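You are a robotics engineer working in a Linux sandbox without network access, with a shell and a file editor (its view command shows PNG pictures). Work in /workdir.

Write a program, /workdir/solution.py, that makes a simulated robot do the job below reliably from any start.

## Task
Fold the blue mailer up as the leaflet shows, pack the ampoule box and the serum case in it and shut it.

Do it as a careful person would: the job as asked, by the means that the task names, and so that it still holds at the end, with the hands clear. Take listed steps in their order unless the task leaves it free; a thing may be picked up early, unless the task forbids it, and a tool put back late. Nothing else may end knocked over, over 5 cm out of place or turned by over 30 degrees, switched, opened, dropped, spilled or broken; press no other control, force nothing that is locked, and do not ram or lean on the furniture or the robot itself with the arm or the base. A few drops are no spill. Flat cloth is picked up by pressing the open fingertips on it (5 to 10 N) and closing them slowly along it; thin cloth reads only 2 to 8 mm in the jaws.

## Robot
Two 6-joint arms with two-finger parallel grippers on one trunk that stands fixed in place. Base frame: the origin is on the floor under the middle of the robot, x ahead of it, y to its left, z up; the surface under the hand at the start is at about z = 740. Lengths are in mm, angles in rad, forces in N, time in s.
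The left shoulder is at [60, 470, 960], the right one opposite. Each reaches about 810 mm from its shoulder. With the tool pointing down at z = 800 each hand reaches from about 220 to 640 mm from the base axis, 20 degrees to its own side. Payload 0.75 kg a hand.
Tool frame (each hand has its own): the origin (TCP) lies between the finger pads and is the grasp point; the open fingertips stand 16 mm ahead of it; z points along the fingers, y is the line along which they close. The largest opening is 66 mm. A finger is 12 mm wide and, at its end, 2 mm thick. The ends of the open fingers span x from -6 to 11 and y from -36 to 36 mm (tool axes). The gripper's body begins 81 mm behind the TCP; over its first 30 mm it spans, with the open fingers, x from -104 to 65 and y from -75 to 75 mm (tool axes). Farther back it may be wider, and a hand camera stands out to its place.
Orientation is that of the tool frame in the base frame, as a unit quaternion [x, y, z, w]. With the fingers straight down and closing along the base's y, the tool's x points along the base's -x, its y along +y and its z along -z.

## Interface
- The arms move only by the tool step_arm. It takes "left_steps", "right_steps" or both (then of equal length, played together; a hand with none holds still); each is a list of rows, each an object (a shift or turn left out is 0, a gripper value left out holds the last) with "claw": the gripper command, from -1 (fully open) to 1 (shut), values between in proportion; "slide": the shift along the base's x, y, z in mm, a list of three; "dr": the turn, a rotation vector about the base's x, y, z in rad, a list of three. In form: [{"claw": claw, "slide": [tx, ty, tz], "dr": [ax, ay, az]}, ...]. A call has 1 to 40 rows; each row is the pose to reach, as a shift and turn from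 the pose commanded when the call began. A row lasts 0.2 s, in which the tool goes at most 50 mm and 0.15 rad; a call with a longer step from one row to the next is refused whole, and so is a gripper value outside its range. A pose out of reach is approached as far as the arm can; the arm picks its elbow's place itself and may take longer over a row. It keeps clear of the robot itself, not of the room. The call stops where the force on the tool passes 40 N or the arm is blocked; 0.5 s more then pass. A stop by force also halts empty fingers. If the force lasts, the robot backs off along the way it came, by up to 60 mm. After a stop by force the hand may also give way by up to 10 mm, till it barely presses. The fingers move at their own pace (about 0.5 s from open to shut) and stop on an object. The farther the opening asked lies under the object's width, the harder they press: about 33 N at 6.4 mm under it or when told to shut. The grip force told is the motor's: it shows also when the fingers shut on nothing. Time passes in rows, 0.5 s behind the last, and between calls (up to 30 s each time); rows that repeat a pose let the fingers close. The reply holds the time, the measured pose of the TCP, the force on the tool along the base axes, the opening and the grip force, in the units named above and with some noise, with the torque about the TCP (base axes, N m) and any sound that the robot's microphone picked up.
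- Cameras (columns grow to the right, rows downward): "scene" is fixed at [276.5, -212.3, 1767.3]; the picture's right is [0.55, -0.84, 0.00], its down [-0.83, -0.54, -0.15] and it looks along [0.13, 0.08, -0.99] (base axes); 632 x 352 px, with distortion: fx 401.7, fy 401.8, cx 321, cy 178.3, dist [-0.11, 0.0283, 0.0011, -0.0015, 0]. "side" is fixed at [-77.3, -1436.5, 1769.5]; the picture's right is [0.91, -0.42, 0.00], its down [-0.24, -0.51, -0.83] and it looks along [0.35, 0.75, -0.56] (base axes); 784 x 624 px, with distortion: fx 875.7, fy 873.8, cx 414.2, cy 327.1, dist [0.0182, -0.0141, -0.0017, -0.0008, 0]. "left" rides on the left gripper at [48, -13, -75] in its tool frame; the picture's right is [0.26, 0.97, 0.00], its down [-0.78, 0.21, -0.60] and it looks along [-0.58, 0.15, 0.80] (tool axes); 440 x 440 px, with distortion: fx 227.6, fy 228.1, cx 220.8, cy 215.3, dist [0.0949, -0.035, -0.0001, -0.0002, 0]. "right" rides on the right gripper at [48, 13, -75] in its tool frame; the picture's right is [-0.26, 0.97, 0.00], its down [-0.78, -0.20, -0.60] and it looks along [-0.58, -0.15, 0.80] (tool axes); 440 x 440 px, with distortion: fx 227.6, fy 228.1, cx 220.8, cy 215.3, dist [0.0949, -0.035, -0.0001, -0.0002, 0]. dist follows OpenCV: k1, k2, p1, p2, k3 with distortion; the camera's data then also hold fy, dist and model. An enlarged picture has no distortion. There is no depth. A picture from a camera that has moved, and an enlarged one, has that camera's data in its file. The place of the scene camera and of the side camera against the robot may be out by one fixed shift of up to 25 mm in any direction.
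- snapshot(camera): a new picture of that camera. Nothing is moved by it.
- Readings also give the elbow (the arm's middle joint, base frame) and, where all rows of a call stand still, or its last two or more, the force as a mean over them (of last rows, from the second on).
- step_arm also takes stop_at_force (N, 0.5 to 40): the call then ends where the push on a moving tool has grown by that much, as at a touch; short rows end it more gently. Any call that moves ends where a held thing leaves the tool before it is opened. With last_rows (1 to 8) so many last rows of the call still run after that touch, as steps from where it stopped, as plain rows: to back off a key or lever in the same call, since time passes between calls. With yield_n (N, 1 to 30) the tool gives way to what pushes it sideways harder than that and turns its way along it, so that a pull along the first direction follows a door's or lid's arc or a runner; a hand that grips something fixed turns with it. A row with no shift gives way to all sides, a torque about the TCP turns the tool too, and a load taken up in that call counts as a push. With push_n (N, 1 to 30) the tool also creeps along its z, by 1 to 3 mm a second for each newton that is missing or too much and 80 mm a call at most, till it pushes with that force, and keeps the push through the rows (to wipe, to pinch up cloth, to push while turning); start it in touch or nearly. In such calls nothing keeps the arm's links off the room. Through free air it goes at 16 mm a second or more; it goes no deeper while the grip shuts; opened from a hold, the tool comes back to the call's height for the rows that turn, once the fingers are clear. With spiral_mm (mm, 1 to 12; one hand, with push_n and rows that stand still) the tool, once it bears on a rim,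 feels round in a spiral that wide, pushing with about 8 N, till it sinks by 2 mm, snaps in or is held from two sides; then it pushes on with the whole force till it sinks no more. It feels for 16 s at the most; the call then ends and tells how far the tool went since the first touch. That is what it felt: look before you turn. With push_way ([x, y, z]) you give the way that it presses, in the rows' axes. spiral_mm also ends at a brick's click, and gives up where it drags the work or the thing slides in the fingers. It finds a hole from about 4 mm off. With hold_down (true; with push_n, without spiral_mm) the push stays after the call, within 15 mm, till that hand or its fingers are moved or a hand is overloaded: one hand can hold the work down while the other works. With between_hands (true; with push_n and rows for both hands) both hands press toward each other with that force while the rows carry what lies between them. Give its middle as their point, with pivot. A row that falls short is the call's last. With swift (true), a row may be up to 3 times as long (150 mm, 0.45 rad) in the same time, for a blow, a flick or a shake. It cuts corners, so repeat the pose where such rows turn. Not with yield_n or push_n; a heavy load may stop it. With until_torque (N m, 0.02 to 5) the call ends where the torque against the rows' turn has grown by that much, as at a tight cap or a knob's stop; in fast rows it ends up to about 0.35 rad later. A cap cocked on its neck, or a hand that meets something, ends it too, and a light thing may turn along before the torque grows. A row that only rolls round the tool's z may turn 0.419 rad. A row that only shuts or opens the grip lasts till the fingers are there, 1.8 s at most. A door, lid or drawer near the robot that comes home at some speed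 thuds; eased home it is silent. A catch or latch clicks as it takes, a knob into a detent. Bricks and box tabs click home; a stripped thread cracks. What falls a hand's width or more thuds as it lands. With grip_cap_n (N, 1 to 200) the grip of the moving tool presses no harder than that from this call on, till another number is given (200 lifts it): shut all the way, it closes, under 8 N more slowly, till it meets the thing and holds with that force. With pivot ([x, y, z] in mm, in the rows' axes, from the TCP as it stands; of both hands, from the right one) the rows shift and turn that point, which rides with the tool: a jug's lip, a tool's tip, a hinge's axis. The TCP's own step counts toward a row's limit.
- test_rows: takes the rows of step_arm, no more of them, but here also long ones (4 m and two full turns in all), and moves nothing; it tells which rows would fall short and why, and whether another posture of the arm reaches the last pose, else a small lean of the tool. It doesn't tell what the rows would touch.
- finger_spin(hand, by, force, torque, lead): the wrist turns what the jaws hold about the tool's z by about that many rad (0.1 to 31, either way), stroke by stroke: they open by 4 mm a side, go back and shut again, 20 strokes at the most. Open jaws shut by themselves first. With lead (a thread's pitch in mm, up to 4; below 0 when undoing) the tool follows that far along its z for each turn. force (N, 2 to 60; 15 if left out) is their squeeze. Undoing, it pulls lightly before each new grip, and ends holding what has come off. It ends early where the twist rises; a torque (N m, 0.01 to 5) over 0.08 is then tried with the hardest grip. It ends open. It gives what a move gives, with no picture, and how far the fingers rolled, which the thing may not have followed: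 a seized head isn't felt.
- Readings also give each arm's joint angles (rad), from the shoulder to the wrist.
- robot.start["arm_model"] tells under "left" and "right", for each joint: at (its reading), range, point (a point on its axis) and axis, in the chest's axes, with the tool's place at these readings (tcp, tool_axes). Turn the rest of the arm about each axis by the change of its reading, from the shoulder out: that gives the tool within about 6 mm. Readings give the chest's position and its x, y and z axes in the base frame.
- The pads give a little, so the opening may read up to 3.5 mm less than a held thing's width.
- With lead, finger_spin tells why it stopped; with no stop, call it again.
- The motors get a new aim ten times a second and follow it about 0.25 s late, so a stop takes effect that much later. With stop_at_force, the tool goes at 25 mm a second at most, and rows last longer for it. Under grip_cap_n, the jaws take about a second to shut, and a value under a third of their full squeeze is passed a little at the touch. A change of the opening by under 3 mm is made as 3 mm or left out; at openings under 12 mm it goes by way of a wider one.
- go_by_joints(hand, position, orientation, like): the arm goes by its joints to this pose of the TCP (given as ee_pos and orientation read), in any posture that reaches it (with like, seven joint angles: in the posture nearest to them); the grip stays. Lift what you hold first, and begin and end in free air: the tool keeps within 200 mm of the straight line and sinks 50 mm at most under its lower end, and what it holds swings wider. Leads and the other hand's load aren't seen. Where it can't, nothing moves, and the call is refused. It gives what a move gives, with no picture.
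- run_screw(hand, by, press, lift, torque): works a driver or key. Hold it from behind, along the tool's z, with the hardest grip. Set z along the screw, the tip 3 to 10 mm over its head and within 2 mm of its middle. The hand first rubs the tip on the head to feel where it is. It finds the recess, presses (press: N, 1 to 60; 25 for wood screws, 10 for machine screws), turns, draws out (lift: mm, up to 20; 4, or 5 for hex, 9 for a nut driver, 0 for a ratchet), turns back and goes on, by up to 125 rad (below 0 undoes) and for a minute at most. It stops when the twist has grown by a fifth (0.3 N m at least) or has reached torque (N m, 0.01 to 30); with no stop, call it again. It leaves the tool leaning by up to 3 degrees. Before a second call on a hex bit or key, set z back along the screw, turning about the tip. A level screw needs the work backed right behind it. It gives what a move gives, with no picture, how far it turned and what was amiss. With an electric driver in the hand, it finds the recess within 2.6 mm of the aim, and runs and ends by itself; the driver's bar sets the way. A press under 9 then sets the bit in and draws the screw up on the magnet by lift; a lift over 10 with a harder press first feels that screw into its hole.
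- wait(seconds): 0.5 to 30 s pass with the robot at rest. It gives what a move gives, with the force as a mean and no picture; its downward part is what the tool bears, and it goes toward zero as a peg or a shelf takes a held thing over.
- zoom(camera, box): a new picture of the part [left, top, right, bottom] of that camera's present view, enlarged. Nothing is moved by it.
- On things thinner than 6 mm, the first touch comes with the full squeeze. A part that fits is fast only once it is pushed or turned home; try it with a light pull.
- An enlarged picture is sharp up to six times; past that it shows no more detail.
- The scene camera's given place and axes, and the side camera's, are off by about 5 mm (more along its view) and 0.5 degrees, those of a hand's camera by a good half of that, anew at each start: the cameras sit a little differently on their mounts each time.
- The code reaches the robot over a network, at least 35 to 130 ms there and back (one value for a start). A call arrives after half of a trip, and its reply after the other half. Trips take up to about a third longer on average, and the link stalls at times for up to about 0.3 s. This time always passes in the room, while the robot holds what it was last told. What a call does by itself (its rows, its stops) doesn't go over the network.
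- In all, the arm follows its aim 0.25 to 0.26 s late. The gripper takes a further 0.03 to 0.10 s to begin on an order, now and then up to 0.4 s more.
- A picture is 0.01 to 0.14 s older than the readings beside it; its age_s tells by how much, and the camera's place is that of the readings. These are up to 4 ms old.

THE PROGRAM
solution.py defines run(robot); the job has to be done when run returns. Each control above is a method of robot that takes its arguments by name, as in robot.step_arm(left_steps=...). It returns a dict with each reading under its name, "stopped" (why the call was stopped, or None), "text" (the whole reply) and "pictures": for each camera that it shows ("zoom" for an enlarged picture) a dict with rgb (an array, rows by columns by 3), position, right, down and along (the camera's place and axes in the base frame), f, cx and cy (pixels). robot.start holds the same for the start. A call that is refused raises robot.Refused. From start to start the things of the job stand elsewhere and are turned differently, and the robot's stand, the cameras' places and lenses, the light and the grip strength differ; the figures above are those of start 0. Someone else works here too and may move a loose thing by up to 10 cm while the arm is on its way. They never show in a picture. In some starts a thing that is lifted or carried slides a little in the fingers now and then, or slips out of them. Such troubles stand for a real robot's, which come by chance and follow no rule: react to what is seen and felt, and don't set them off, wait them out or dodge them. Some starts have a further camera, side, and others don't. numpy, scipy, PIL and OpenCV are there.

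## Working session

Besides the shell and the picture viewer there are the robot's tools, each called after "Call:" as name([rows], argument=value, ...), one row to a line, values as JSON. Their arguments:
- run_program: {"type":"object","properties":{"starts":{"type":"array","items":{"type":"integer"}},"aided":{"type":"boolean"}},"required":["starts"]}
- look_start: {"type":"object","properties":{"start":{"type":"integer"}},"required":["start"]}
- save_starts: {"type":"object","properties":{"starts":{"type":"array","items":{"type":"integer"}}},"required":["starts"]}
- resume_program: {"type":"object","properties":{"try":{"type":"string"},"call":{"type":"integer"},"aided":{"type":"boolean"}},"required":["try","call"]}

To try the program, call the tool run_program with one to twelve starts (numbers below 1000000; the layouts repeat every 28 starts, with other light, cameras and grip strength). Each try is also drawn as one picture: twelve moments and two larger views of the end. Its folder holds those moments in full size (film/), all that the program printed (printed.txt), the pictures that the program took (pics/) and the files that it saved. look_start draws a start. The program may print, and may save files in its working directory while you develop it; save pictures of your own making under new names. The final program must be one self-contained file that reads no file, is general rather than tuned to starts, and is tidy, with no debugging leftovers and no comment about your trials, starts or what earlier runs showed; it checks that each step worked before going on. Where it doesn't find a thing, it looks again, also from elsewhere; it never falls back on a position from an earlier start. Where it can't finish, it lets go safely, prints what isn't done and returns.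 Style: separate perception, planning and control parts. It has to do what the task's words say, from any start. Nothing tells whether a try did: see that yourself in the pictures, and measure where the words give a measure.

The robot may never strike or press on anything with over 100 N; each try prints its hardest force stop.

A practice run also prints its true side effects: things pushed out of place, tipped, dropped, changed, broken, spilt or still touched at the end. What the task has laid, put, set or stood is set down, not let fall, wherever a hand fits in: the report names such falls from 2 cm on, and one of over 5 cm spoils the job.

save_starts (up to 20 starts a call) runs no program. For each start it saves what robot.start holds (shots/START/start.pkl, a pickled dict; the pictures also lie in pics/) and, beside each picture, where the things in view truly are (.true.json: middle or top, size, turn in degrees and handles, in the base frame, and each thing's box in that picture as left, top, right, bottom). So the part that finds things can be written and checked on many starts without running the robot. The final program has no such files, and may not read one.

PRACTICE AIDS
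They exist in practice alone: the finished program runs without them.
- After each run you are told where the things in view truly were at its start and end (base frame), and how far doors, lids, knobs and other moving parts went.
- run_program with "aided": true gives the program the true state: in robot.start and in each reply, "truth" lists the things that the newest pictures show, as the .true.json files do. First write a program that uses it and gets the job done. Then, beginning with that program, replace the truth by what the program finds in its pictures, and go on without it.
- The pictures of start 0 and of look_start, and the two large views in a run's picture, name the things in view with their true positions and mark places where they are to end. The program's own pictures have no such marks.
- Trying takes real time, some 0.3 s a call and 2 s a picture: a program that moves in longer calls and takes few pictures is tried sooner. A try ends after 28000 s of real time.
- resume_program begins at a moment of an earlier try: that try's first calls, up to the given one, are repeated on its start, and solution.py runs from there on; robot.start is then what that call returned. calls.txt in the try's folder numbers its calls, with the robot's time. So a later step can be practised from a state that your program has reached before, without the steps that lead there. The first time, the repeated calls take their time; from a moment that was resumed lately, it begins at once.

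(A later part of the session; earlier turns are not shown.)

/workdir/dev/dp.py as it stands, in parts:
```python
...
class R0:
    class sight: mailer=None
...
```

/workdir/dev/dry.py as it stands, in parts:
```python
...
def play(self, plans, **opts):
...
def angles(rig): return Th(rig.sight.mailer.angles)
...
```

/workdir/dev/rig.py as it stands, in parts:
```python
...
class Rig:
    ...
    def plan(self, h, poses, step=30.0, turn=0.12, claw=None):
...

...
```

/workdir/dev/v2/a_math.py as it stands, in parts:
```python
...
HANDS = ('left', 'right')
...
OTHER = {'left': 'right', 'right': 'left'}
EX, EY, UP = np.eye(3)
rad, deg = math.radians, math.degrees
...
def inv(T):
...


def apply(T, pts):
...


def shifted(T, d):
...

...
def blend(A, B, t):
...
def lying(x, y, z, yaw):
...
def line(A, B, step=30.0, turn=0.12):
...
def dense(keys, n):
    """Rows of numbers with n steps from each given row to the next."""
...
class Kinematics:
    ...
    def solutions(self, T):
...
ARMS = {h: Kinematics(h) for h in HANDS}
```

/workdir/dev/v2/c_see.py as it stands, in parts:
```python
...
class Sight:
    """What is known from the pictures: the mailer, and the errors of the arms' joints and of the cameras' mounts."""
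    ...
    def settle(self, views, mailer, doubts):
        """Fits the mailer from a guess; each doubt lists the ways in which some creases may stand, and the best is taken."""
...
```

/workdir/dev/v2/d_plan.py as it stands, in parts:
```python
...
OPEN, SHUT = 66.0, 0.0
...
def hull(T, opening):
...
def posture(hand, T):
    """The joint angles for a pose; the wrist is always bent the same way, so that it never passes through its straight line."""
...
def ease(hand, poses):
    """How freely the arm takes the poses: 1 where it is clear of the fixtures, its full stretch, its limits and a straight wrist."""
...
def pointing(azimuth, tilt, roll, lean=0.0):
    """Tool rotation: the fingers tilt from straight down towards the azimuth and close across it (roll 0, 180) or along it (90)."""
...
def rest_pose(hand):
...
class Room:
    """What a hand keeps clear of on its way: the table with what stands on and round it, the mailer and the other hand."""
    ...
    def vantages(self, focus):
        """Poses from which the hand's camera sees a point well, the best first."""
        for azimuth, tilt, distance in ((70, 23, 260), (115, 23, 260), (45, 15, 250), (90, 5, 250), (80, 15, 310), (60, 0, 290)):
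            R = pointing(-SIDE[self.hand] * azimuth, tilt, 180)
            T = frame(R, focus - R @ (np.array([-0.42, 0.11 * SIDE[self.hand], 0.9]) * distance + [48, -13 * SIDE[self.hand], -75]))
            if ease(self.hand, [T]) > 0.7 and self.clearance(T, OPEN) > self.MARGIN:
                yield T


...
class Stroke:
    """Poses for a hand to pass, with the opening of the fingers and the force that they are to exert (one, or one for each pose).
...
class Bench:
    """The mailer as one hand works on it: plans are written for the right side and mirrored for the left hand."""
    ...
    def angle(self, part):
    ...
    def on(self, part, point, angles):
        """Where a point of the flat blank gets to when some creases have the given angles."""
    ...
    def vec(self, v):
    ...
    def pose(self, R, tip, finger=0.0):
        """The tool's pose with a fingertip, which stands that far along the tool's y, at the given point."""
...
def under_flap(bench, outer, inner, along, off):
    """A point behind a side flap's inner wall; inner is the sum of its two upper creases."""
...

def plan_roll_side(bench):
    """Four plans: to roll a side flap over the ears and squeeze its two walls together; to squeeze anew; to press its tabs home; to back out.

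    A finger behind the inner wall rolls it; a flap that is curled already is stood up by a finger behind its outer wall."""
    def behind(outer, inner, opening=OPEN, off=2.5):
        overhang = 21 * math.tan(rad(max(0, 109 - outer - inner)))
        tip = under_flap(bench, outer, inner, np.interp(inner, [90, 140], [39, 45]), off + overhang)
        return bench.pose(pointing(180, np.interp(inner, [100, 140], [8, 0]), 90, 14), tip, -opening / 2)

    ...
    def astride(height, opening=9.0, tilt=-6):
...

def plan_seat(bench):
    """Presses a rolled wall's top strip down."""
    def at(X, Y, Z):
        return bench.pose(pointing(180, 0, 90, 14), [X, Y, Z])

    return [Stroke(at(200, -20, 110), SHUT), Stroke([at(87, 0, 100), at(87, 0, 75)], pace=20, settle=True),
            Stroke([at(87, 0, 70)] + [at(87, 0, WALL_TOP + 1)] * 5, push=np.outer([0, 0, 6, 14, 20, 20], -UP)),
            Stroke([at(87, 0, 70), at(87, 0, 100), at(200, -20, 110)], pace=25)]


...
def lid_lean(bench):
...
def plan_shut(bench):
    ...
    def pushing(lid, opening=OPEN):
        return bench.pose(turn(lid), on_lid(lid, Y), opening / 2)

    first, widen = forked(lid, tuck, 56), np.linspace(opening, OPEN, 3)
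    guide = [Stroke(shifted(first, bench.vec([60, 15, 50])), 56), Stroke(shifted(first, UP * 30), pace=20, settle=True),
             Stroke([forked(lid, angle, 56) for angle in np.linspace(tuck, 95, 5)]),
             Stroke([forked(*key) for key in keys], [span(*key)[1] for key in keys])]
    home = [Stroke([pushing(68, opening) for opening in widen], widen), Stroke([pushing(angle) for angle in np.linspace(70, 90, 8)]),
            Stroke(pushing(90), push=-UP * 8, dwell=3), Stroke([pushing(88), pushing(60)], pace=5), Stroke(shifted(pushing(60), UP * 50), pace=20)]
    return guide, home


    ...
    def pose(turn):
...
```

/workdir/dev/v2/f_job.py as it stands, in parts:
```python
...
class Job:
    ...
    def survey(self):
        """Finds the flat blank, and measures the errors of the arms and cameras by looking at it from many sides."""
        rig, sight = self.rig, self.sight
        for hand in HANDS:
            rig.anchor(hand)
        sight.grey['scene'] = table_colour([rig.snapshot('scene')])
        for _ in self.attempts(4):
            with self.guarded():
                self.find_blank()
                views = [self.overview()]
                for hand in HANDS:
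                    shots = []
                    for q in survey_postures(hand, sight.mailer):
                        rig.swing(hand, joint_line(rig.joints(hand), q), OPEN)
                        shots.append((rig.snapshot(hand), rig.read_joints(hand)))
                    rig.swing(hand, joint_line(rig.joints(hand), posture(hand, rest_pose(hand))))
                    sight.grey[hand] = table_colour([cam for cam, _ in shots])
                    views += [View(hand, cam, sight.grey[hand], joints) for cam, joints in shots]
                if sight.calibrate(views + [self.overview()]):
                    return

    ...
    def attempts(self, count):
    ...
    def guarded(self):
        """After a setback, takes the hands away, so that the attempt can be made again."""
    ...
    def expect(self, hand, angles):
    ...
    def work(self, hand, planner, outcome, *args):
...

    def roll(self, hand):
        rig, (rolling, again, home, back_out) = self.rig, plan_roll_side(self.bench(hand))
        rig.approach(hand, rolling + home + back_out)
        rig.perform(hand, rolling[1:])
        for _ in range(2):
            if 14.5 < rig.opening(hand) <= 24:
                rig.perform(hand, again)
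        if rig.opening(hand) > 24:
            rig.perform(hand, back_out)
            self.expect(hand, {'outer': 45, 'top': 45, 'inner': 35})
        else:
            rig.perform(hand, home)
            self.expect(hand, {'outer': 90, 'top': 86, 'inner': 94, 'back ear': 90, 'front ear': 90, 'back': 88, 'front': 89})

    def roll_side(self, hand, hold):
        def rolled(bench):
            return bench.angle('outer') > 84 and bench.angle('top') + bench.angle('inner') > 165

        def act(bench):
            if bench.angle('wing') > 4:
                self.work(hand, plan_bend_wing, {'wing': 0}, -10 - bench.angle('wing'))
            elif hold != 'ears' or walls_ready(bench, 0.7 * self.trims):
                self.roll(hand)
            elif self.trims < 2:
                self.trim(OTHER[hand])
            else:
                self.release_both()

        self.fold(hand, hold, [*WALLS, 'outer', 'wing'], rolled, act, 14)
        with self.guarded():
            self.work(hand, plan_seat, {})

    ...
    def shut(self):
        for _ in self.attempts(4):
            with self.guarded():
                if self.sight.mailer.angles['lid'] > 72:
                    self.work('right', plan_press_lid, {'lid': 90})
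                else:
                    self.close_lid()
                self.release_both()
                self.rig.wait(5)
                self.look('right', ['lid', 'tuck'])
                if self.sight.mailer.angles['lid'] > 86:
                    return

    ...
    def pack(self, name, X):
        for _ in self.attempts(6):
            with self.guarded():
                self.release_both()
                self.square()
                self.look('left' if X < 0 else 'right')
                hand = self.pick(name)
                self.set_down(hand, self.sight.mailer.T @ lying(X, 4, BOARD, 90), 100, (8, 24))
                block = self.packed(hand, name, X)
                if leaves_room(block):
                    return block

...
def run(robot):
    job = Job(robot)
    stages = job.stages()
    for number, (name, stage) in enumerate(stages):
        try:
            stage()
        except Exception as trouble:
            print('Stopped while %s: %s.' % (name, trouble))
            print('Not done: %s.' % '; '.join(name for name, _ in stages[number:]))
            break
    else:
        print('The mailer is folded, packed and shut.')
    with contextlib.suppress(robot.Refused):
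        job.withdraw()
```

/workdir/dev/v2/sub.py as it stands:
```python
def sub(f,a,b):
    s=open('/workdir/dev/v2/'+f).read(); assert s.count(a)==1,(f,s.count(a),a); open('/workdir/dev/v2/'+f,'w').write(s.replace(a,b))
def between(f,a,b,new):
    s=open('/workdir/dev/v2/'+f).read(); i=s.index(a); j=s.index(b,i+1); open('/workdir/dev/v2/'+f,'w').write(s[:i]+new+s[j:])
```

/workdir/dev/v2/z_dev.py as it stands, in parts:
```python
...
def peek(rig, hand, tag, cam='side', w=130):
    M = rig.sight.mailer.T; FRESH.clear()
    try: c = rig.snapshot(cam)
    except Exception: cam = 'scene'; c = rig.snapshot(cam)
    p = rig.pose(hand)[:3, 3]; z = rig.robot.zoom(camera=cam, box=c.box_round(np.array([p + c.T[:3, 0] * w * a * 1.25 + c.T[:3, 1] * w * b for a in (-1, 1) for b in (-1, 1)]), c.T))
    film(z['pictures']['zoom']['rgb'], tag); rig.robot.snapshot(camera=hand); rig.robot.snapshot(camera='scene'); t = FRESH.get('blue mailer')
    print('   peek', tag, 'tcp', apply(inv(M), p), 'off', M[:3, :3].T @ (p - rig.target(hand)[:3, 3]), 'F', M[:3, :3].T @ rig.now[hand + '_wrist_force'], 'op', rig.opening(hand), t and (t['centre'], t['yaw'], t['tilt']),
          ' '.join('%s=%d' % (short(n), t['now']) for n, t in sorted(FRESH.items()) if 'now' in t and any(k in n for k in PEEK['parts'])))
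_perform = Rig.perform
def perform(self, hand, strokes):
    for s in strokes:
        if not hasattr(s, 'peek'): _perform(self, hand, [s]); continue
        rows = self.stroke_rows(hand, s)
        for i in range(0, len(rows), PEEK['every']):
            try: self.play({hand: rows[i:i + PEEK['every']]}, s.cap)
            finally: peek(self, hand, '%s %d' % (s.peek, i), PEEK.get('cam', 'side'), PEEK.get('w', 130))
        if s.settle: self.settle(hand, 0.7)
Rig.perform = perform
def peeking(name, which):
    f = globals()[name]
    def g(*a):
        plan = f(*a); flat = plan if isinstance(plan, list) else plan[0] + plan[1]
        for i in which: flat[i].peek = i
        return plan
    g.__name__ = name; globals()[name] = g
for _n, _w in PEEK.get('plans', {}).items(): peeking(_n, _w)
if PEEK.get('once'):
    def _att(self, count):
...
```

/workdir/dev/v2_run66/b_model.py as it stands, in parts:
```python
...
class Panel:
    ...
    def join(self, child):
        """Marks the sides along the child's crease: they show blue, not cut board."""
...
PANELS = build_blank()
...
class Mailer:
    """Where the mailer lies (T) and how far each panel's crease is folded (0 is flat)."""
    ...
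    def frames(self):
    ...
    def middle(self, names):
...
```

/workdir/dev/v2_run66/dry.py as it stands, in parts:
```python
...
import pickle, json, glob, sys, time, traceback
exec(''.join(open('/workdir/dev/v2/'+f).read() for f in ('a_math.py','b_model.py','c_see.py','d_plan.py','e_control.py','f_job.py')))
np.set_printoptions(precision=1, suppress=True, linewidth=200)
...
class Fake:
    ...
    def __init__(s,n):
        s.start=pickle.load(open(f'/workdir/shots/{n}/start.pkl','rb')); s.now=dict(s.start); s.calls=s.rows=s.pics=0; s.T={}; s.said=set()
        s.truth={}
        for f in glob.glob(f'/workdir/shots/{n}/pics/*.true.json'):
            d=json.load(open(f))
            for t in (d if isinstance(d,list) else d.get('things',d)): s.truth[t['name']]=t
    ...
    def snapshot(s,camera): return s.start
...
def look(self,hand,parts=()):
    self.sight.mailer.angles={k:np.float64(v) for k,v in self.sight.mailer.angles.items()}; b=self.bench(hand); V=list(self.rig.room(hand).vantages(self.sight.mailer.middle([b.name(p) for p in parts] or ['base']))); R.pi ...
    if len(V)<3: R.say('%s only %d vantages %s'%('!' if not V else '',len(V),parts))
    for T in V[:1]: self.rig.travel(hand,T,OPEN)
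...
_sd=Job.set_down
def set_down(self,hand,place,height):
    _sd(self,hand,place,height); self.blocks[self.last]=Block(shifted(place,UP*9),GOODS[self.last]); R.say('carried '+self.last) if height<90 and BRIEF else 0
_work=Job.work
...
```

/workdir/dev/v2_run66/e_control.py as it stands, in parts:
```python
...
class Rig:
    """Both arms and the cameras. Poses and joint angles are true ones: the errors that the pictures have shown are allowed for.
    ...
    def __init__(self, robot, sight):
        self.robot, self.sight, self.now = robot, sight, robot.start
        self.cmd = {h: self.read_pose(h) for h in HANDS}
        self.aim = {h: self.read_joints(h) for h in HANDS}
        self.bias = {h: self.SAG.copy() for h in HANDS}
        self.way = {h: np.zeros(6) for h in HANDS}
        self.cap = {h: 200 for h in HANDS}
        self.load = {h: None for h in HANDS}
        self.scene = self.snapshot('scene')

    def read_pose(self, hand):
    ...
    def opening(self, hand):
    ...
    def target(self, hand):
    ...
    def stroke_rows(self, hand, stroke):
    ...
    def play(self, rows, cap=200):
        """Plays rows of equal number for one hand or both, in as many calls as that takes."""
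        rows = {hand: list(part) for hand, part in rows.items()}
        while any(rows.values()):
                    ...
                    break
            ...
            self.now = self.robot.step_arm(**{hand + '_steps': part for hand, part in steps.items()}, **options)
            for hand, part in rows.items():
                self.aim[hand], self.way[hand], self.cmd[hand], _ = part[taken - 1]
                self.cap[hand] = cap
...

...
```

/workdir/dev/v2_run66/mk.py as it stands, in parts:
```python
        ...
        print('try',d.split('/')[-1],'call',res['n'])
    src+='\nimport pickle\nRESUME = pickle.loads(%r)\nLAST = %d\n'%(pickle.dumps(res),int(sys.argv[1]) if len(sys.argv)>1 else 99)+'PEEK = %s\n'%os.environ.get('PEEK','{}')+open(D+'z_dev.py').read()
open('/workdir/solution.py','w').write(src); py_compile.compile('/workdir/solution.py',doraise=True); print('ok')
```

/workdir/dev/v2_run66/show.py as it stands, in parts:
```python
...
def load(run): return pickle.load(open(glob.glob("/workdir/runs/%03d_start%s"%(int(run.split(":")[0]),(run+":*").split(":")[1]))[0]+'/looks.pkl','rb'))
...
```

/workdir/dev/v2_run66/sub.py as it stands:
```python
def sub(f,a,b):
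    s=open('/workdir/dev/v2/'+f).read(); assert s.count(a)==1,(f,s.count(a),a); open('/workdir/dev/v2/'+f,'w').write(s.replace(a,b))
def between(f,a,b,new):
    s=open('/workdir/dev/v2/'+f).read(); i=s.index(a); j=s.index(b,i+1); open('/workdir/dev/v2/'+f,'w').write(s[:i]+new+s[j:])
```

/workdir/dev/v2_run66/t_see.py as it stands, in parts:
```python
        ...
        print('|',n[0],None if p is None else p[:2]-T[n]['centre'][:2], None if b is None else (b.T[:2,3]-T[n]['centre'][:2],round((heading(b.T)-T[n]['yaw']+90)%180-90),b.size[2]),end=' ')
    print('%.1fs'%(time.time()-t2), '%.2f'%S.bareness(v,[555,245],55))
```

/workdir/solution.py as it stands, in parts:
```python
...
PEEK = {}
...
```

```bash
cd /workdir; sed -i "s/, '%.2f'%S.bareness(v,\[555,245\],55))/)/" dev/v2/t_see.py; python3 dev/v2/t_see.py 2>&1 | sed 's/np.float64//g; s/array//g' | cut -c1-190; cd dev/v2; cat > t_van.py <<'E'
exec(''.join(open('/workdir/dev/v2/'+f).read() for f in ('a_math.py','b_model.py','c_see.py','d_plan.py')))
A={n:0.0 for n in PANELS}; F=dict(A)
A.update({'back':88,'front':89,'tuck':53,'left wing':90})
for h in HANDS: A.update({h+' outer':90,h+' top':90,h+' inner':90,h+' back ear':90,h+' front ear':90})
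for nm,ang in (('box',A),('flat',F)):
  for hand in HANDS:
    other=hull(rest_pose(OTHER[hand]),OPEN)
    print(nm,hand)
    for x in (280,330,380,430,480):
        print('  ',x,' '.join('/'.join(str(len(list(Room(hand,m,other,None).vantages(m.middle(['base']))))) for m in [Mailer(lying(x,y,740,yaw),ang) for yaw in (-120,-90,-60)]) for y in (-260,-160,-60,40,140)))
E
python3 t_van.py
```

```text
0 share 0.94 [3. 8.] -0 | fit [1.6 7.3] 0.5 0.96 0.6s 0.1s | a [-20.  45.] None | s [4. 1.] (([-0.5,  5. ]), -2, (18.0)) 0.2s
1 share 0.87 [-3.  7.] 1 | fit [-3.5  8.2] 0.9 0.95 0.6s 0.1s | a [-24.  28.] (([-9., 13.]), 1, (18.0)) | s [ 1. -4.] (([1.5, 4. ]), 0, (18.0)) 0.2s
2 share 0.92 [-4. -5.] -0 | fit [-5.2 -3.6] -0.5 0.92 0.6s 0.1s | a [14. 22.] (([-14.,   4.]), 1, (18.0)) | s [-19. -11.] (([-6., -7.]), 1, (18.0)) 0.2s
3 share 0.96 [ -9. -13.] 0 | fit [-12.1 -13.7] 0.2 0.97 0.6s 0.1s | a None None | s [12.  0.] (([ -2., -14.]), 0, (18.0)) 0.1s
4 share 0.85 [-6. 10.] -2 | fit [-6.   9.9] -0.7 0.92 0.6s 0.1s | a None None | s [-20.   5.] (([-14.,   5.]), 0, (18.0)) 0.1s
5 share 0.92 [15. -1.] 0 | fit [21.1 -4.6] 0.0 0.97 0.6s 0.1s | a [30. 22.] (([19. ,  0.5]), 0, (18.0)) | s [10. -8.] (([14. , -1.5]), -3, (18.0)) 0.2s
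6 share 0.83 [4. 5.] 2 | fit [4.1 6.4] 0.8 0.88 0.6s 0.1s | a [-17.  18.] (([ 4. , 12.5]), 0, (18.0)) | s [21. 11.] (([5., 3.]), 4, (18.0)) 0.2s
7 share 0.92 [-5.  8.] 1 | fit [ 0.2 10.8] -0.1 0.96 0.6s 0.1s | a [-6. -5.] (([-3. , 13.5]), -1, (18.0)) | s [-18.  14.] (([-3.,  6.]), 1, (18.0)) 0.2s
8 share 0.74 [ 6. -6.] -1 | fit [ 4.3 -6.7] 0.0 0.80 0.5s 0.1s | a [ 5. 38.] (([ 7.5, -6. ]), 3, (18.0)) | s [-2.  6.] (([  5., -16.]), 3, (18.0)) 0.2s
9 share 0.94 [-6.  3.] 0 | fit [-7.   2.4] 0.9 0.98 0.5s 0.1s | a [-32.   6.] (([-11.,   6.]), 0, (18.0)) | s [-6. 17.] (([-6., -1.]), 0, (18.0)) 0.2s
10 share 0.84 [7. 9.] -0 | fit [ 5.7 10.2] 0.4 0.94 0.5s 0.1s | a [28.  6.] (([ 7., 16.]), 0, (18.0)) | s [19. 21.] (([5.5, 3.5]), -4, (18.0)) 0.1s
11 share 0.86 [7. 7.] 1 | fit [ 8.4 13.8] -0.2 0.85 0.5s 0.1s | a [-12.  10.] (([ 8., 10.]), 4, (18.0)) | s [23.  5.] (([13.5,  9. ]), 14, (18.0)) 0.1s
12 share 0.85 [-7. 12.] 1 | fit [-3.1 17.2] -0.3 0.92 0.5s 0.1s | a [-16.  59.] (([-7. , 19.5]), 0, (18.0)) | s [-17.  21.] (([-5.5, 13. ]), 2, (18.0)) 0.2s
13 share 0.84 [ 3. 19.] 0 | fit [-0.2 15.8] 0.2 0.91 0.5s 0.1s | a [-28.  34.] (([ 4., 30.]), 4, (18.0)) | s [ 9. -9.] (([5., 1.]), 1, (18.0)) 0.2s
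box left
   280 0/0/0 2/1/0 3/1/0 3/1/0 3/1/0
   330 1/1/0 4/3/0 5/3/0 5/3/0 5/3/0
   380 0/0/0 3/3/0 5/3/0 5/3/0 5/3/0
   430 0/0/0 2/2/0 4/3/0 5/3/0 5/3/0
   480 0/0/0 1/1/0 3/3/0 5/3/0 5/3/0
box right
   280 0/1/3 0/1/3 0/1/3 0/1/3 0/1/2
   330 0/3/5 0/3/5 0/3/5 0/3/5 0/3/4
   380 0/3/5 0/3/5 0/3/5 0/3/5 0/3/4
   430 0/3/5 0/3/5 0/3/5 0/3/5 0/3/3
   480 0/3/5 0/3/5 0/3/5 0/3/3 0/2/2
flat left
   280 0/0/0 2/2/2 4/4/4 4/4/4 4/4/4
   330 1/1/1 4/4/4 6/6/6 6/6/6 6/6/6
   380 0/0/0 3/3/3 6/6/6 6/6/6 6/6/6
   430 0/0/0 2/2/2 5/5/5 6/6/6 6/6/6
   480 0/0/0 1/1/1 3/3/3 6/6/6 6/6/6
flat right
   280 4/4/4 4/4/4 4/4/4 4/4/4 3/3/3
   330 6/6/6 6/6/6 6/6/6 6/6/6 4/4/4
   380 6/6/6 6/6/6 6/6/6 6/6/6 4/4/4
   430 6/6/6 6/6/6 6/6/6 6/6/6 3/3/3
   480 6/6/6 6/6/6 6/6/6 3/3/3 2/2/2
```

```bash
cd /workdir/dev/v2; cat > /tmp/e5.py <<'E'
from sub import *
P='d_plan.py'
sub(P,'''        for azimuth, tilt, distance in ((70, 23, 260), (115, 23, 260), (45, 15, 250), (90, 5, 250), (80, 15, 310), (60, 0, 290)):
''','''        best = ((70, 23, 260), (115, 23, 260), (45, 15, 250), (90, 5, 250), (80, 15, 310), (60, 0, 290))
        for azimuth, tilt, distance in (*best, *itertools.product((40, 85, 15), (28, 12, 40), (300, 380))):
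''')
Z='z_dev.py'
between(Z,'_perform = Rig.perform','def peeking(','''_perform = Rig.perform
STROKES = open('strokes.txt', 'w')
def perform(self, hand, strokes):
    who = [f.name for f in traceback.extract_stack()[-5:-1] if f.name not in ('g', '<lambda>')][-2:]
    for i, s in enumerate(strokes):
        if not hasattr(s, 'peek'):
            try: _perform(self, hand, [s])
            finally:
                M = self.sight.mailer.T; p = self.pose(hand)[:3, 3]
                print(SPY.n, hand[0], '/'.join(who), i, 'tcp', apply(inv(M), p), 'off', M[:3, :3].T @ (p - self.target(hand)[:3, 3]), 'F', M[:3, :3].T @ self.now[hand + '_wrist_force'], 'op', self.opening(hand),
                      'other %.0f' % np.linalg.norm(self.now[OTHER[hand] + '_wrist_force']), file=STROKES); STROKES.flush()
            continue
        rows = self.stroke_rows(hand, s)
        for k in range(0, len(rows), PEEK['every']):
            try: self.play({hand: rows[k:k + PEEK['every']]}, s.cap)
            finally: peek(self, hand, '%s %d' % (s.peek, k), PEEK.get('cam', 'side'), PEEK.get('w', 130))
        if s.settle: self.settle(hand, 0.7)
Rig.perform = perform
''')
sub(Z,"flat = plan if isinstance(plan, list) else plan[0] + plan[1]","flat = plan if isinstance(plan, list) else sum(plan, [])")
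sub(Z,"    p = rig.pose(hand)[:3, 3]; z =","    p = rig.pose(hand)[:3, 3]; z =")
sub(Z,"; rig.robot.snapshot(camera=hand); rig.robot.snapshot(camera='scene'); t =","; t =")
E
PYTHONPATH=. python3 /tmp/e5.py; python3 t_van.py | head -12; python3 dry.py 1 2 9 2>&1 | cut -c1-200
```

```text
box left
   280 4/4/4 11/10/8 15/13/11 15/13/11 15/13/11
   330 6/6/5 15/14/10 19/17/13 18/16/12 18/16/12
   380 5/5/5 12/12/8 19/17/13 18/16/12 18/16/12
   430 5/5/5 9/9/7 18/17/13 18/16/12 18/16/12
   480 6/6/6 10/10/9 20/20/16 19/17/13 19/17/13
box right
   280 10/13/15 10/13/15 10/13/15 10/13/15 8/11/12
   330 12/17/19 12/17/19 12/17/19 12/17/19 10/15/16
   380 12/17/19 12/17/19 12/17/19 12/17/19 10/15/16
   430 12/17/19 12/17/19 12/17/19 12/17/19 9/14/14
   480 15/20/22 13/18/20 13/18/20 14/19/19 9/12/12
start 1
Stopped while making room: 'left'.
Not done: making room; easing the side flaps; raising the back wall; folding the front wall; folding the back wall; folding the ears in; folding the right wall; folding the left wall; packing the ampo
Traceback (most recent call last):
  File "/workdir/dev/v2/dry.py", line 74, in <module>
    run(R); print('  calls',R.calls,'rows',R.rows,'pics',R.pics,'cpu %.0f'%(time.time()-t))
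    ~~~^^^
  File "<string>", line 2000, in run
  File "/workdir/dev/v2/dry.py", line 66, in withdraw
    _withdraw(self)
    ~~~~~~~~~^^^^^^
  File "<string>", line 1660, in withdraw
  File "/workdir/dev/v2/dry.py", line 58, in set_down
    _sd(self,hand,place,height); self.blocks[self.last]=Block(shifted(place,UP*9),GOODS[self.last]); R.say('carried '+self.last) if height<90 and BRIEF else 0
    ~~~^^^^^^^^^^^^^^^^^^^^^^^^
  File "<string>", line 1932, in set_down
  File "<string>", line 1928, in goal
  File "<string>", line 1923, in check_load
TypeError: Value after * must be an iterable, not NoneType
```

```bash
cd /workdir/dev/v2; cat > /tmp/e6.py <<'E'
from sub import *
sub('dry.py',"def set_down(self,hand,place,height):\n    _sd(self,hand,place,height);","Rig.view=lambda s,n:None; Sight.slid=lambda s,*a:None\ndef set_down(self,hand,place,height,*a):\n    _sd(self,hand,place,height,*a);")
E
PYTHONPATH=. python3 /tmp/e6.py; python3 dry.py 1 2 9 2>&1 | cut -c1-200
```

```text
start 1
   fold_front: ['right'] ['stand 11.34']
   fold_front: ['right'] ['stand 11.00']
   fold_front: ['right'] ['stand 12.00']
   fold_front: ['right'] ['stand 7.52']
   fold_front: ['right'] ['hands 26.11']
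   fold_front: ['right'] ['hands 27.78']
   fold_front: ['right'] ['stand 10.34']
   fold_front: ['right'] ['hands 29.64']
   fold_front: ['right'] ['hands 29.84']
   fold_side/raise_side: ['right'] ['hands 17.68']
   fold_side/raise_side: ['right'] ['hands 20.65']
   fold_side/roll_side/hold/cinch: ['left'] ['hands 26.46']
   fold_side/roll_side/hold/cinch: ['left'] ['hands 27.50']
   fold_side/roll_side/hold/cinch: ['left'] ['hands 29.37']
   pack_ampoules/pack/set_down/travel: route left short 9
   pack_ampoules/release/travel: route left short 2
   pack_serum/pack/set_down/travel: route right short 10
The mailer is folded, packed and shut.
  calls 388 rows 4269 pics 98 cpu 9
start 2
   make_room: carried ampoule box
The mailer is folded, packed and shut.
  calls 30 rows 303 pics 4 cpu 1
start 9
   make_room: carried ampoule box
The mailer is folded, packed and shut.
  calls 29 rows 240 pics 4 cpu 1
```

```bash
cd /workdir/dev/v2; cat > t_roll.py <<'E'
exec(''.join(open('/workdir/dev/v2/'+f).read() for f in ('a_math.py','b_model.py','c_see.py','d_plan.py')))
np.set_printoptions(precision=0,suppress=True,linewidth=200)
def dist(m,names,pts): return min(PANELS[n].distance(apply(inv(m.frames()[n]),pts)).min() for n in names)
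for hand in HANDS:
  for first in ((45,30,10),(48,65,42)):
    A={n:0.0 for n in PANELS}; A.update({'back':87,'front':87})
    for h in HANDS: A.update({h+' back ear':90,h+' front ear':90})
    A.update({hand+' outer':first[0],hand+' top':first[1],hand+' inner':first[2]})
    M=Mailer(lying(380,-60,740,-90),A); B=Bench(hand,M)
    print(hand,first)
    for nm,plan in zip(('roll','again','home','out'),plan_roll_side(B)):
        for i,s in enumerate(plan):
            ops=np.broadcast_to(s.opening if s.opening is not None else 30,len(s.poses))
            Q=np.array([posture(hand,T) for T in s.poses])
            print('  ',nm,i,'ease %.1f q4 %.2f dq %.2f'%(ease(hand,s.poses),Q[:,4].min(),np.abs(np.diff(Q,axis=0)).max() if len(Q)>1 else 0),'lid/walls %.0f'%min(dist(M,['lid','back','front',hand+' wing'],hull(T,o)) for T,o in zip(s.poses,ops)),
              'flap',np.array([dist(M,[hand+' outer',hand+' top',hand+' inner'],hull(T,66)) for T in s.poses[:2]]) if nm=='roll' and i<3 else '')
E
python3 t_roll.py | head -48
```

```text
left (45, 30, 10)
   roll 0 ease 1.0 q4 0.65 dq 0.00 lid/walls 108 flap [72.]
   roll 1 ease 1.0 q4 0.64 dq 0.07 lid/walls 61 flap [28.  7.]
   roll 2 ease 1.0 q4 0.66 dq 0.05 lid/walls 24 flap [0. 0.]
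   roll 3 ease 1.0 q4 0.95 dq 0.03 lid/walls 15 flap 
   again 0 ease 1.0 q4 1.01 dq 0.00 lid/walls 18 flap 
   again 1 ease 1.0 q4 1.06 dq 0.03 lid/walls 15 flap 
   home 0 ease 1.0 q4 0.96 dq 0.00 lid/walls 15 flap 
   home 1 ease 1.0 q4 0.85 dq 0.00 lid/walls 15 flap 
   home 2 ease 1.0 q4 0.80 dq 0.00 lid/walls 14 flap 
   home 3 ease 1.0 q4 0.91 dq 0.00 lid/walls 17 flap 
   home 4 ease 1.0 q4 0.85 dq 0.57 lid/walls 28 flap 
   out 0 ease 1.0 q4 0.94 dq 0.00 lid/walls 24 flap 
   out 1 ease 1.0 q4 0.85 dq 0.62 lid/walls 26 flap 
left (48, 65, 42)
   roll 0 ease 1.0 q4 0.44 dq 0.00 lid/walls 107 flap [87.]
   roll 1 ease 0.9 q4 0.38 dq 0.11 lid/walls 54 flap [51. 18.]Traceback (most recent call last):
  File "/workdir/dev/v2/t_roll.py", line 14, in <module>
    Q=np.array([posture(hand,T) for T in s.poses])
                ~~~~~~~^^^^^^^^
  File "<string>", line 827, in posture
Unreachable: the left hand cannot reach where it has to
```

```bash
cd /workdir/dev/v2; cat > /tmp/t.py <<'E'
exec(''.join(open('/workdir/dev/v2/'+f).read() for f in ('a_math.py','b_model.py','c_see.py','d_plan.py')))
np.set_printoptions(precision=2,suppress=True,linewidth=200)
for hand in HANDS:
    B=Bench(hand,Mailer(lying(380,-60,740,-90)))
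    for lean in (14,5,-5):
      for outer,tilt in ((40,43),(40,30),(50,36),(50,25),(60,29),(70,22)):
        T=B.pose(pointing(180,tilt,90,lean),B.on('outer',[149,0,-1],{'outer':outer}),33)
        print(hand,lean,outer,tilt,[q[3:] for q in ARMS[hand].solutions(T) if q[4]>0])
E
python3 /tmp/t.py | sed 's/array//'
```

```text
left 14 40 43 [([1.72, 0.37, 2.23])]
left 14 40 30 [([ 0.66,  0.27, -2.94])]
left 14 50 36 [([1.15, 0.28, 2.85])]
left 14 50 25 [([ 0.26,  0.36, -2.51])]
left 14 60 29 [([ 0.46,  0.32, -2.71])]
left 14 70 22 [([ 0.09,  0.47, -2.32])]
left 5 40 43 [([1.38, 0.5 , 2.64])]
left 5 40 30 [([ 0.68,  0.48, -2.92])]
left 5 50 36 [([0.96, 0.46, 3.09])]
left 5 50 25 [([ 0.43,  0.56, -2.64])]
left 5 60 29 [([ 0.57,  0.52, -2.77])]
left 5 70 22 [([ 0.29,  0.65, -2.48])]
left -5 40 43 [([1.19, 0.66, 2.91])]
left -5 40 30 [([ 0.7 ,  0.7 , -2.87])]
left -5 50 36 [([ 0.89,  0.67, -3.05])]
left -5 50 25 [([ 0.53,  0.77, -2.68])]
left -5 60 29 [([ 0.63,  0.74, -2.77])]
left -5 70 22 [([ 0.43,  0.86, -2.55])]
right 14 40 43 [([1.74, 0.55, 1.94])]
right 14 40 30 [([1.26, 0.3 , 2.53])]
right 14 50 36 [([1.51, 0.39, 2.26])]
right 14 50 25 [([0.76, 0.28, 3.08])]
right 14 60 29 [([1.02, 0.3 , 2.82])]
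right 14 70 22 [([ 0.4 ,  0.33, -2.8 ])]
right 5 40 43 [([1.43, 0.63, 2.32])]
right 5 40 30 [([0.95, 0.48, 2.87])]
right 5 50 36 [([1.17, 0.53, 2.64])]
right 5 50 25 [([ 0.67,  0.49, -3.09])]
right 5 60 29 [([0.83, 0.5 , 3.04])]
right 5 70 22 [([ 0.48,  0.54, -2.86])]
right -5 40 43 [([1.21, 0.77, 2.62])]
right -5 40 30 [([0.82, 0.7 , 3.05])]
right -5 50 36 [([0.99, 0.72, 2.88])]
right -5 50 25 [([ 0.65,  0.72, -3.02])]
right -5 60 29 [([ 0.75,  0.72, -3.12])]
right -5 70 22 [([ 0.53,  0.77, -2.86])]
```

```bash
cd /workdir/dev/v2; cat > /tmp/t.py <<'E'
exec(''.join(open('/workdir/dev/v2/'+f).read() for f in ('a_math.py','b_model.py','c_see.py','d_plan.py')))
np.set_printoptions(precision=2,suppress=True,linewidth=200)
for hand in HANDS:
    B=Bench(hand,Mailer(lying(380,-60,740,-90)))
    for az in (160,170,190,200):
     for lean in (14,0):
      print(hand,az,lean,end=' ')
      for outer,tilt in ((40,36),(48,30),(60,24),(75,16)):
        T=B.pose(pointing(az,tilt,90,lean),B.on('outer',[149,0,-1],{'outer':outer}),33)
        print([q[3:] for q in ARMS[hand].solutions(T) if q[4]>0][0],end=' ')
      print()
E
python3 /tmp/t.py | sed 's/array//'
```

```text
left 160 14 [2.73 0.09 1.6 ] [-0.18  0.11 -1.75] [-0.24  0.31 -1.68] [-0.24  0.58 -1.65] 
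left 160 0 [ 0.95  0.29 -2.84] [ 0.5   0.4  -2.37] [ 0.26  0.57 -2.12] [ 0.12  0.81 -1.95] 
left 170 14 [1.64 0.16 2.51] [ 0.45  0.18 -2.56] [ 0.01  0.34 -2.09] [-0.15  0.59 -1.91] 
left 170 0 [ 0.98  0.42 -3.03] [ 0.62  0.5  -2.65] [ 0.37  0.63 -2.38] [ 0.18  0.84 -2.17] 
left 190 14 [1.03 0.4  2.79] [ 0.63  0.41 -3.06] [ 0.28  0.49 -2.68] [ 0.    0.66 -2.38] 
left 190 0 [0.9  0.7  3.01] [ 0.68  0.72 -3.03] [ 0.48  0.79 -2.8 ] [ 0.26  0.93 -2.57] 
left 200 14 [0.88 0.54 2.78] [0.6  0.53 3.09] [ 0.32  0.58 -2.89] [ 0.05  0.71 -2.59] 
left 200 0 [0.84 0.83 2.92] [0.67 0.84 3.11] [ 0.49  0.88 -2.98] [ 0.29  0.98 -2.76] 
right 160 14 [2.42 0.32 1.69] [2.08 0.13 2.09] [ 0.29  0.12 -2.36] [-0.18  0.35 -1.85] 
right 160 0 [1.37 0.38 2.8 ] [ 0.9   0.38 -2.98] [ 0.51  0.46 -2.55] [ 0.22  0.63 -2.23] 
right 170 14 [1.95 0.34 1.97] [1.49 0.21 2.49] [ 0.55  0.2  -2.8 ] [-0.04  0.38 -2.16] 
right 170 0 [1.22 0.5  2.77] [ 0.89  0.49 -3.14] [ 0.57  0.54 -2.78] [ 0.28  0.67 -2.45] 
right 190 14 [1.27 0.49 2.3 ] [0.99 0.41 2.64] [0.59 0.39 3.1 ] [ 0.13  0.47 -2.67] 
right 190 0 [0.98 0.74 2.68] [0.8  0.71 2.9 ] [ 0.6   0.72 -3.14] [ 0.35  0.78 -2.85] 
right 200 14 [1.05 0.58 2.36] [0.84 0.51 2.63] [0.55 0.48 2.97] [ 0.17  0.53 -2.87] 
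right 200 0 [0.88 0.86 2.62] [0.74 0.82 2.79] [0.58 0.81 2.99] [ 0.36  0.83 -3.03] 
```

```bash
cd /workdir; for s in 2 5 6 7 9; do echo S$s; grep -a "rolls\|heard\|seat\|look.*O=9[0-9]/\|look.*O=8[0-9]/" runs/066_start$s/log.txt | cut -c1-170; done; python3 -c "
import pickle;s=pickle.load(open('shots/0/start.pkl','rb'));print([k for k in s])"; grep -a -h "heard" runs/0[456]*/calls.txt runs/0[45]*/printed.txt runs/0[456]*/log.txt 2>/dev/null| sed 's/.*heard/heard/' | cut -c1-100 | sort | uniq -c
```

```text
S2
 433 > right rolls
 445 look r v2 sh 0.93 0.91~0.5 0.96~0.2 0.88~0.6 0.95~0.8 at 381 -62 -89 err 0.9 -2.3 -0.8 front=89/89 back=88/90 RW=-2/-2 RO=89/? RI=180/179
 445 > right seat 
   call 448 heard: click, click
 469 look l v2 sh 0.86 0.87~0.6 at 387 -60 -92 err 0.4 -4.9 -0.2 LO=0/? LI=13/11 *RO=99/90
 479 look l v2 sh 0.86 0.86~0.6 at 387 -60 -92 err 0.1 -4.5 -0.1 LO=48/47 LI=45/45 *RBE=30/90 *RO=98/90
 482 look l v2 sh 0.86 0.89~0.3 0.73~0.3 0.89~0.5 0.90~0.5 at 388 -58 -92 err 0.5 -3.3 -0.0 front=88/88 back=87/87 LW=-1/0 LO=47/? LI=45/45 *RBE=54/90 *RO=96/90
 482 > left rolls
   call 489 heard: click, click
 494 look l v2 sh 0.93 0.89~0.5 0.93~0.2 0.97~0.3 0.91~0.7 at 388 -59 -92 err 1.0 -3.0 -0.2 front=89/89 back=89/89 LW=-0/0 LO=90/? LI=180/? *RBE=55/90 *RO=95/90
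 494 > left seat 
S5
 376 > right rolls
   call 383 heard: click, click
 388 look r v2 sh 0.94 0.93~0.4 0.95~0.2 0.95~0.3 0.92~0.7 at 372 -54 -87 err 4.5 2.3 0.7 front=89/89 back=86/87 *LFE=102/111 RW=-2/-3 RO=89/? RI=180/179
 388 > right seat 
 426 > left rolls
   call 433 heard: click, click
 438 look l v2 sh 0.92 0.93~0.5 0.94~0.2 0.92~0.3 0.74~0.9 at 373 -47 -89 err 3.9 0.7 0.5 front=89/89 back=89/89 LW=2/1 LO=89/? LI=180/?
 438 > left seat 
S6
 394 > right rolls
   call 401 heard: click, click
 406 look r v2 sh 0.87 0.96~0.5 0.70~0.3 0.76~0.6 0.88~0.8 at 379 -55 -89 err -0.4 -2.0 -0.6 front=89/89 back=87/88 RW=-3/-3 RO=90/? RI=180/179
 406 > right seat 
 430 look l v2 sh 0.87 0.84~0.6 at 386 -51 -91 err -1.3 -5.2 0.1 TILT 1 LO=0/? LI=11/8 *RO=98/90
 440 look l v2 sh 0.88 0.94~0.6 at 385 -52 -91 err 0.2 -5.1 0.1 LO=47/47 LI=45/44 *RO=97/90
 443 look l v2 sh 0.93 0.95~0.5 0.91~0.3 0.92~0.6 0.91~0.8 at 385 -51 -91 err -0.1 -3.7 0.0 front=88/87 back=87/88 LW=-0/0 LO=47/? LI=45/44 *RO=95/90
 443 > left rolls
   call 450 heard: click, click
 455 look l v2 sh 0.90 0.96~0.7 0.70~0.4 0.94~0.4 0.90~0.8 at 386 -51 -91 err -0.2 -2.4 -0.2 front=89/89 back=89/89 LW=-1/0 LO=90/? LI=180/?
 455 > left seat 
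S7
 505 > right rolls
 561 > right rolls
S9
 379 > right rolls
   call 386 heard: click, click
 391 look r v2 sh 0.97 0.96~0.7 0.96~0.3 0.94~0.6 0.89~1.3 at 373 -54 -89 err -1.0 -1.8 -1.0 front=89/89 back=88/88 *LFE=104/110 RW=-1/-2 RO=90/? RI=180/179
 391 > right seat 
 415 look l v2 sh 0.81 0.75~0.7 at 382 -53 -92 err -0.9 -6.7 -0.7 TILT 1 LO=2/? LI=11/12 *RO=98/90
 425 look l v2 sh 0.91 0.96~0.5 at 382 -53 -92 err 0.1 -5.3 -0.7 TILT 1 LO=47/47 LI=47/46 *RO=99/90
 428 look l v2 sh 0.91 0.91~0.7 0.94~0.3 0.90~0.5 0.90~1.0 at 381 -52 -92 err -0.8 -3.7 -0.7 TILT 1 front=87/87 back=87/87 LW=1/1 LO=46/? LI=47/46 *RO=97/90
 428 > left rolls
   call 436 heard: click, click
 440 look l v2 sh 0.98 0.96~0.7 0.97~0.3 0.96~0.4 0.87~1.0 at 382 -52 -92 err 0.0 -3.2 -0.1 front=89/89 back=88/89 LW=2/1 LO=90/? LI=180/?
 440 > left seat 
['stopped', 'text', 'time', 'left_ee_pos', 'left_orientation', 'left_wrist_force', 'left_ft_torque', 'left_opening', 'left_finger_force', 'left_joint angles', 'left_elbow', 'right_ee_pos', 'right_orientation', 'right_wrist_force', 'right_ft_torque', 'right_opening', 'right_finger_force', 'right_joint angles', 'right_elbow', 'chest position', 'chest axes', 'pictures', 'arm_model']
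     11 heard: click, click
```

```bash
cd /workdir; for s in 2 5 6 7 9; do grep -a -B1 "right rolls" runs/066_start$s/log.txt | grep -a look | sed 's/.*front=/front=/' ; done; sed -n '505,514p' runs/066_start7/calls.txt | cut -c1-260; sed -n '379,388p' runs/066_start9/calls.txt | cut -c1-260
```

```text
front=88/88 back=88/89 RW=-2/-3 RO=36/? RI=24/22
front=88/89 back=86/86 *LFE=101/109 RW=-3/-3 RO=37/? RI=21/16
front=89/89 back=87/88 RW=-3/-3 RO=41/? RI=16/15
front=88/89 back=87/87 *LFE=102/109 RW=-2/-3 RO=37/? RI=22/21
front=89/89 back=86/86 RW=-2/-3 RO=47/? RI=99/107
front=89/89 back=87/88 RW=-1/-2 RO=40/? RI=22/19
505 1101.0 s snapshot
506 1111.2 s step_arm
507 1113.3 s step_arm
508 1118.5 s step_arm
509 1122.3 s step_arm
510 1123.5 s step_arm
511 1124.8 s step_arm
512 1126.0 s step_arm
513 1127.6 s step_arm
514 1130.3 s step_arm
379 831.6 s snapshot
380 841.4 s step_arm
381 843.1 s step_arm
382 848.3 s step_arm
383 852.3 s step_arm
384 853.5 s step_arm
385 854.6 s step_arm
386 855.8 s step_arm
387 857.4 s step_arm
388 860.0 s step_arm
```

```bash
cd /workdir/dev/v2; cat > /tmp/e7.py <<'E'
from sub import *
P='d_plan.py'; J='f_job.py'; E='e_control.py'
between(P,'def plan_roll_side(bench):','def plan_seat(','''def astride(bench, height, opening=9.0, tilt=0.0):
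    """The pose with one finger down the outside of an upright side wall, and the other one in the box."""
    return bench.pose(pointing(180, tilt, 90, 14), [96, 0, height], max(opening, 9) / 2)


def plan_roll_side(bench):
    """Rolls a side flap over the ears and down into the box, and ends with its two walls between the fingers.

    A finger behind the inner wall rolls it; a flap that is curled already is stood up by a finger behind its outer wall."""
    def behind(outer, inner, opening=OPEN, off=2.5):
        overhang = 21 * math.tan(rad(max(0, 109 - outer - inner)))
        tip = under_flap(bench, outer, inner, np.interp(inner, [90, 140], [39, 45]), off + overhang)
        return bench.pose(pointing(180, np.interp(inner, [100, 140], [8, 0]), 90, 14), tip, -opening / 2)

    def forked(outer):
        tip = bench.on('outer', [np.interp(outer, [50, 90], [151, 146]), 0, -1], {'outer': outer})
        return bench.pose(pointing(180, np.interp(outer, [65, 90], [19, 10]), 90, 14), tip, 28)

    first, closing = np.array([bench.angle('outer'), bench.angle('top') + bench.angle('inner')]), [60, 54, 49, 44, 40]
    if first[1] < 75:
        keys = [first + ((90, 95) - first) * share for share in (0, 0.25, 0.5, 0.75, 1)] + [(90, 120), (90, 140)]
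        path, near = [behind(*key) for key in dense(keys, 3)], [shifted(behind(*first, off=25), UP * 25), behind(*first, off=12)]
        opening, down = OPEN, [behind(90, 140, opening) for opening in closing]
    else:
        path = [forked(outer) for outer in np.linspace(first[0], 90, 12)]
        near = [shifted(path[0], bench.vec([8, 0, up])) for up in (60, 25)]
        path, opening, closing = [shifted(path[0], bench.vec([6, 0, 2]))] + path, 56, [56, 52, 48, 44, 40]
        down = [blend(path[-1], behind(90, 140, 40), share) for share in np.linspace(0.2, 1, 5)]
    squeeze = plan_squeeze(bench)[1]
    return [Stroke(shifted(near[0], bench.vec([60, -20, 15])), opening), Stroke(near, pace=15, settle=True), Stroke(path, pace=15),
            Stroke(down + squeeze.poses, closing + squeeze.opening, push=squeeze.push)]


def plan_squeeze(bench):
    """Eases the grip on a rolled flap and squeezes its two walls together, with the inner fingertip low on the inner one."""
    openings = [36, 32, 28, 24, 20, 16, 12, 8, 4, 0, 0, 0]
    poses = [astride(bench, np.interp(opening, [20, 36], [21, 28]), opening, np.interp(opening, [20, 36], [-6, 0])) for opening in openings]
    return [Stroke(astride(bench, 30, 42), 42, pace=10, dwell=3), Stroke(poses, openings, push=-UP * 2)]


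def plan_latch(bench):
    """Presses a squeezed flap down, so that its tabs go into their slots."""
    return [Stroke(astride(bench, height, tilt=tilt), push=-UP * force, dwell=2) for height, tilt, force in ((20, -2, 8), (18, 2, 14), (16, 4, 22))]


def plan_unhand_side(bench, opening):
    return [Stroke(astride(bench, 26, opening - 20), opening, pace=30, dwell=3),
            Stroke([astride(bench, 115, opening - 20), shifted(astride(bench, 115), bench.vec([130, -20, 0]))], pace=20)]


''')
between(J,'    def roll(self, hand):','    def roll_side(','''    def roll(self, hand):
        """Rolls a side flap, and squeezes and presses it until its tabs are heard to click."""
        rig, bench = self.rig, self.bench(hand)
        clicks = rig.clicks
        self.work(hand, plan_roll_side, {'outer': 48, 'top': 60, 'inner': 40})
        for attempt in range(3):
            if attempt:
                rig.perform(hand, plan_squeeze(bench))
            if rig.opening(hand) < 24:
                rig.perform(hand, plan_latch(bench))
            if rig.clicks > clicks:
                break
        if rig.opening(hand) < 24:
            self.expect(hand, {'outer': 90, 'top': 86, 'inner': 94, 'back ear': 90, 'front ear': 90, 'back': 88, 'front': 89})
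        rig.perform(hand, plan_unhand_side(bench, 30 if rig.clicks > clicks else 56))

''')
sub(E,"        self.scene = self.snapshot('scene')\n","        self.clicks = 0\n        self.scene = self.snapshot('scene')\n")
sub(E,"            for hand, part in rows.items():\n                self.aim","            self.clicks += sum('click' in line for line in self.now['text'].splitlines() if line.startswith('heard'))\n            for hand, part in rows.items():\n                self.aim")
sub('dry.py',"s.now=dict(s.start);","s.now=dict(s.start,text='heard: click');")
E
PYTHONPATH=. python3 /tmp/e7.py; sed -i "s/for nm,plan in zip(('roll','again','home','out'),plan_roll_side(B)):/for nm,plan in zip(('roll','again','home','out'),(plan_roll_side(B),plan_squeeze(B),plan_latch(B),plan_unhand_side(B,56))):/" t_roll.py; python3 t_roll.py | grep -v "again\|home"
```

```text
left (45, 30, 10)
   roll 0 ease 1.0 q4 0.65 dq 0.00 lid/walls 120 flap [88.]
   roll 1 ease 1.0 q4 0.64 dq 0.07 lid/walls 61 flap [28.  7.]
   roll 2 ease 1.0 q4 0.66 dq 0.05 lid/walls 24 flap [0. 0.]
   roll 3 ease 1.0 q4 0.95 dq 0.03 lid/walls 15 flap 
   out 0 ease 1.0 q4 0.96 dq 0.00 lid/walls 19 flap 
   out 1 ease 1.0 q4 0.85 dq 0.68 lid/walls 46 flap 
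left (48, 65, 42)
   roll 0 ease 1.0 q4 0.55 dq 0.00 lid/walls 84 flap [78.]
   roll 1 ease 1.0 q4 0.51 dq 0.09 lid/walls 35 flap [41.  8.]
   roll 2 ease 1.0 q4 0.46 dq 0.04 lid/walls 25 flap [0. 0.]
   roll 3 ease 1.0 q4 0.82 dq 0.04 lid/walls 15 flap 
   out 0 ease 1.0 q4 0.96 dq 0.00 lid/walls 19 flap 
   out 1 ease 1.0 q4 0.85 dq 0.68 lid/walls 46 flap 
right (45, 30, 10)
   roll 0 ease 1.0 q4 0.59 dq 0.00 lid/walls 120 flap [88.]
   roll 1 ease 1.0 q4 0.50 dq 0.08 lid/walls 61 flap [28.  7.]
   roll 2 ease 1.0 q4 0.51 dq 0.04 lid/walls 24 flap [0. 0.]
   roll 3 ease 1.0 q4 0.67 dq 0.03 lid/walls 15 flap 
   out 0 ease 1.0 q4 0.67 dq 0.00 lid/walls 19 flap 
   out 1 ease 1.0 q4 0.69 dq 0.48 lid/walls 46 flap 
right (48, 65, 42)
   roll 0 ease 1.0 q4 0.50 dq 0.00 lid/walls 84 flap [78.]
   roll 1 ease 0.9 q4 0.38 dq 0.11 lid/walls 35 flap [41.  8.]
   roll 2 ease 0.8 q4 0.31 dq 0.09 lid/walls 25 flap [0. 0.]
   roll 3 ease 1.0 q4 0.57 dq 0.04 lid/walls 15 flap 
   out 0 ease 1.0 q4 0.67 dq 0.00 lid/walls 19 flap 
   out 1 ease 1.0 q4 0.69 dq 0.48 lid/walls 46 flap 
```

```bash
cd /workdir/dev/v2; cat > /tmp/e8.py <<'E'
from sub import *
P='d_plan.py'; J='f_job.py'
sub(P,"push=-UP * 8, dwell=3), Stroke([pushing(88)","push=-UP * 8, dwell=15), Stroke([pushing(88)")
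sub(J,"if self.sight.mailer.angles['lid'] > 72:","if lid_lean(self.bench('right')) > 72:")
sub(J,"if self.sight.mailer.angles['lid'] > 86:","if lid_lean(self.bench('right')) > 86:")
sub(J,"""        for _ in self.attempts(4):
            with self.guarded():
                if lid_lean""","""        for _ in self.attempts(6):
            with self.guarded():
                if lid_lean""")
sub(J,"with contextlib.suppress(robot.Refused):","with contextlib.suppress(Exception):")
E
PYTHONPATH=. python3 /tmp/e8.py; python3 dry.py 1 2>&1 | tail -4 | cut -c1-200; PEEK="{'plans':{'plan_shut':[2,3,4,5,6,7]},'every':10,'parts':['lid','tuck','wing','front'],'until':2600}" ./mk.py 12
```

```text
   pack_ampoules/release/travel: route left short 2
   pack_serum/pack/set_down/travel: route right short 10
The mailer is folded, packed and shut.
  calls 388 rows 4285 pics 98 cpu 10
ok
```

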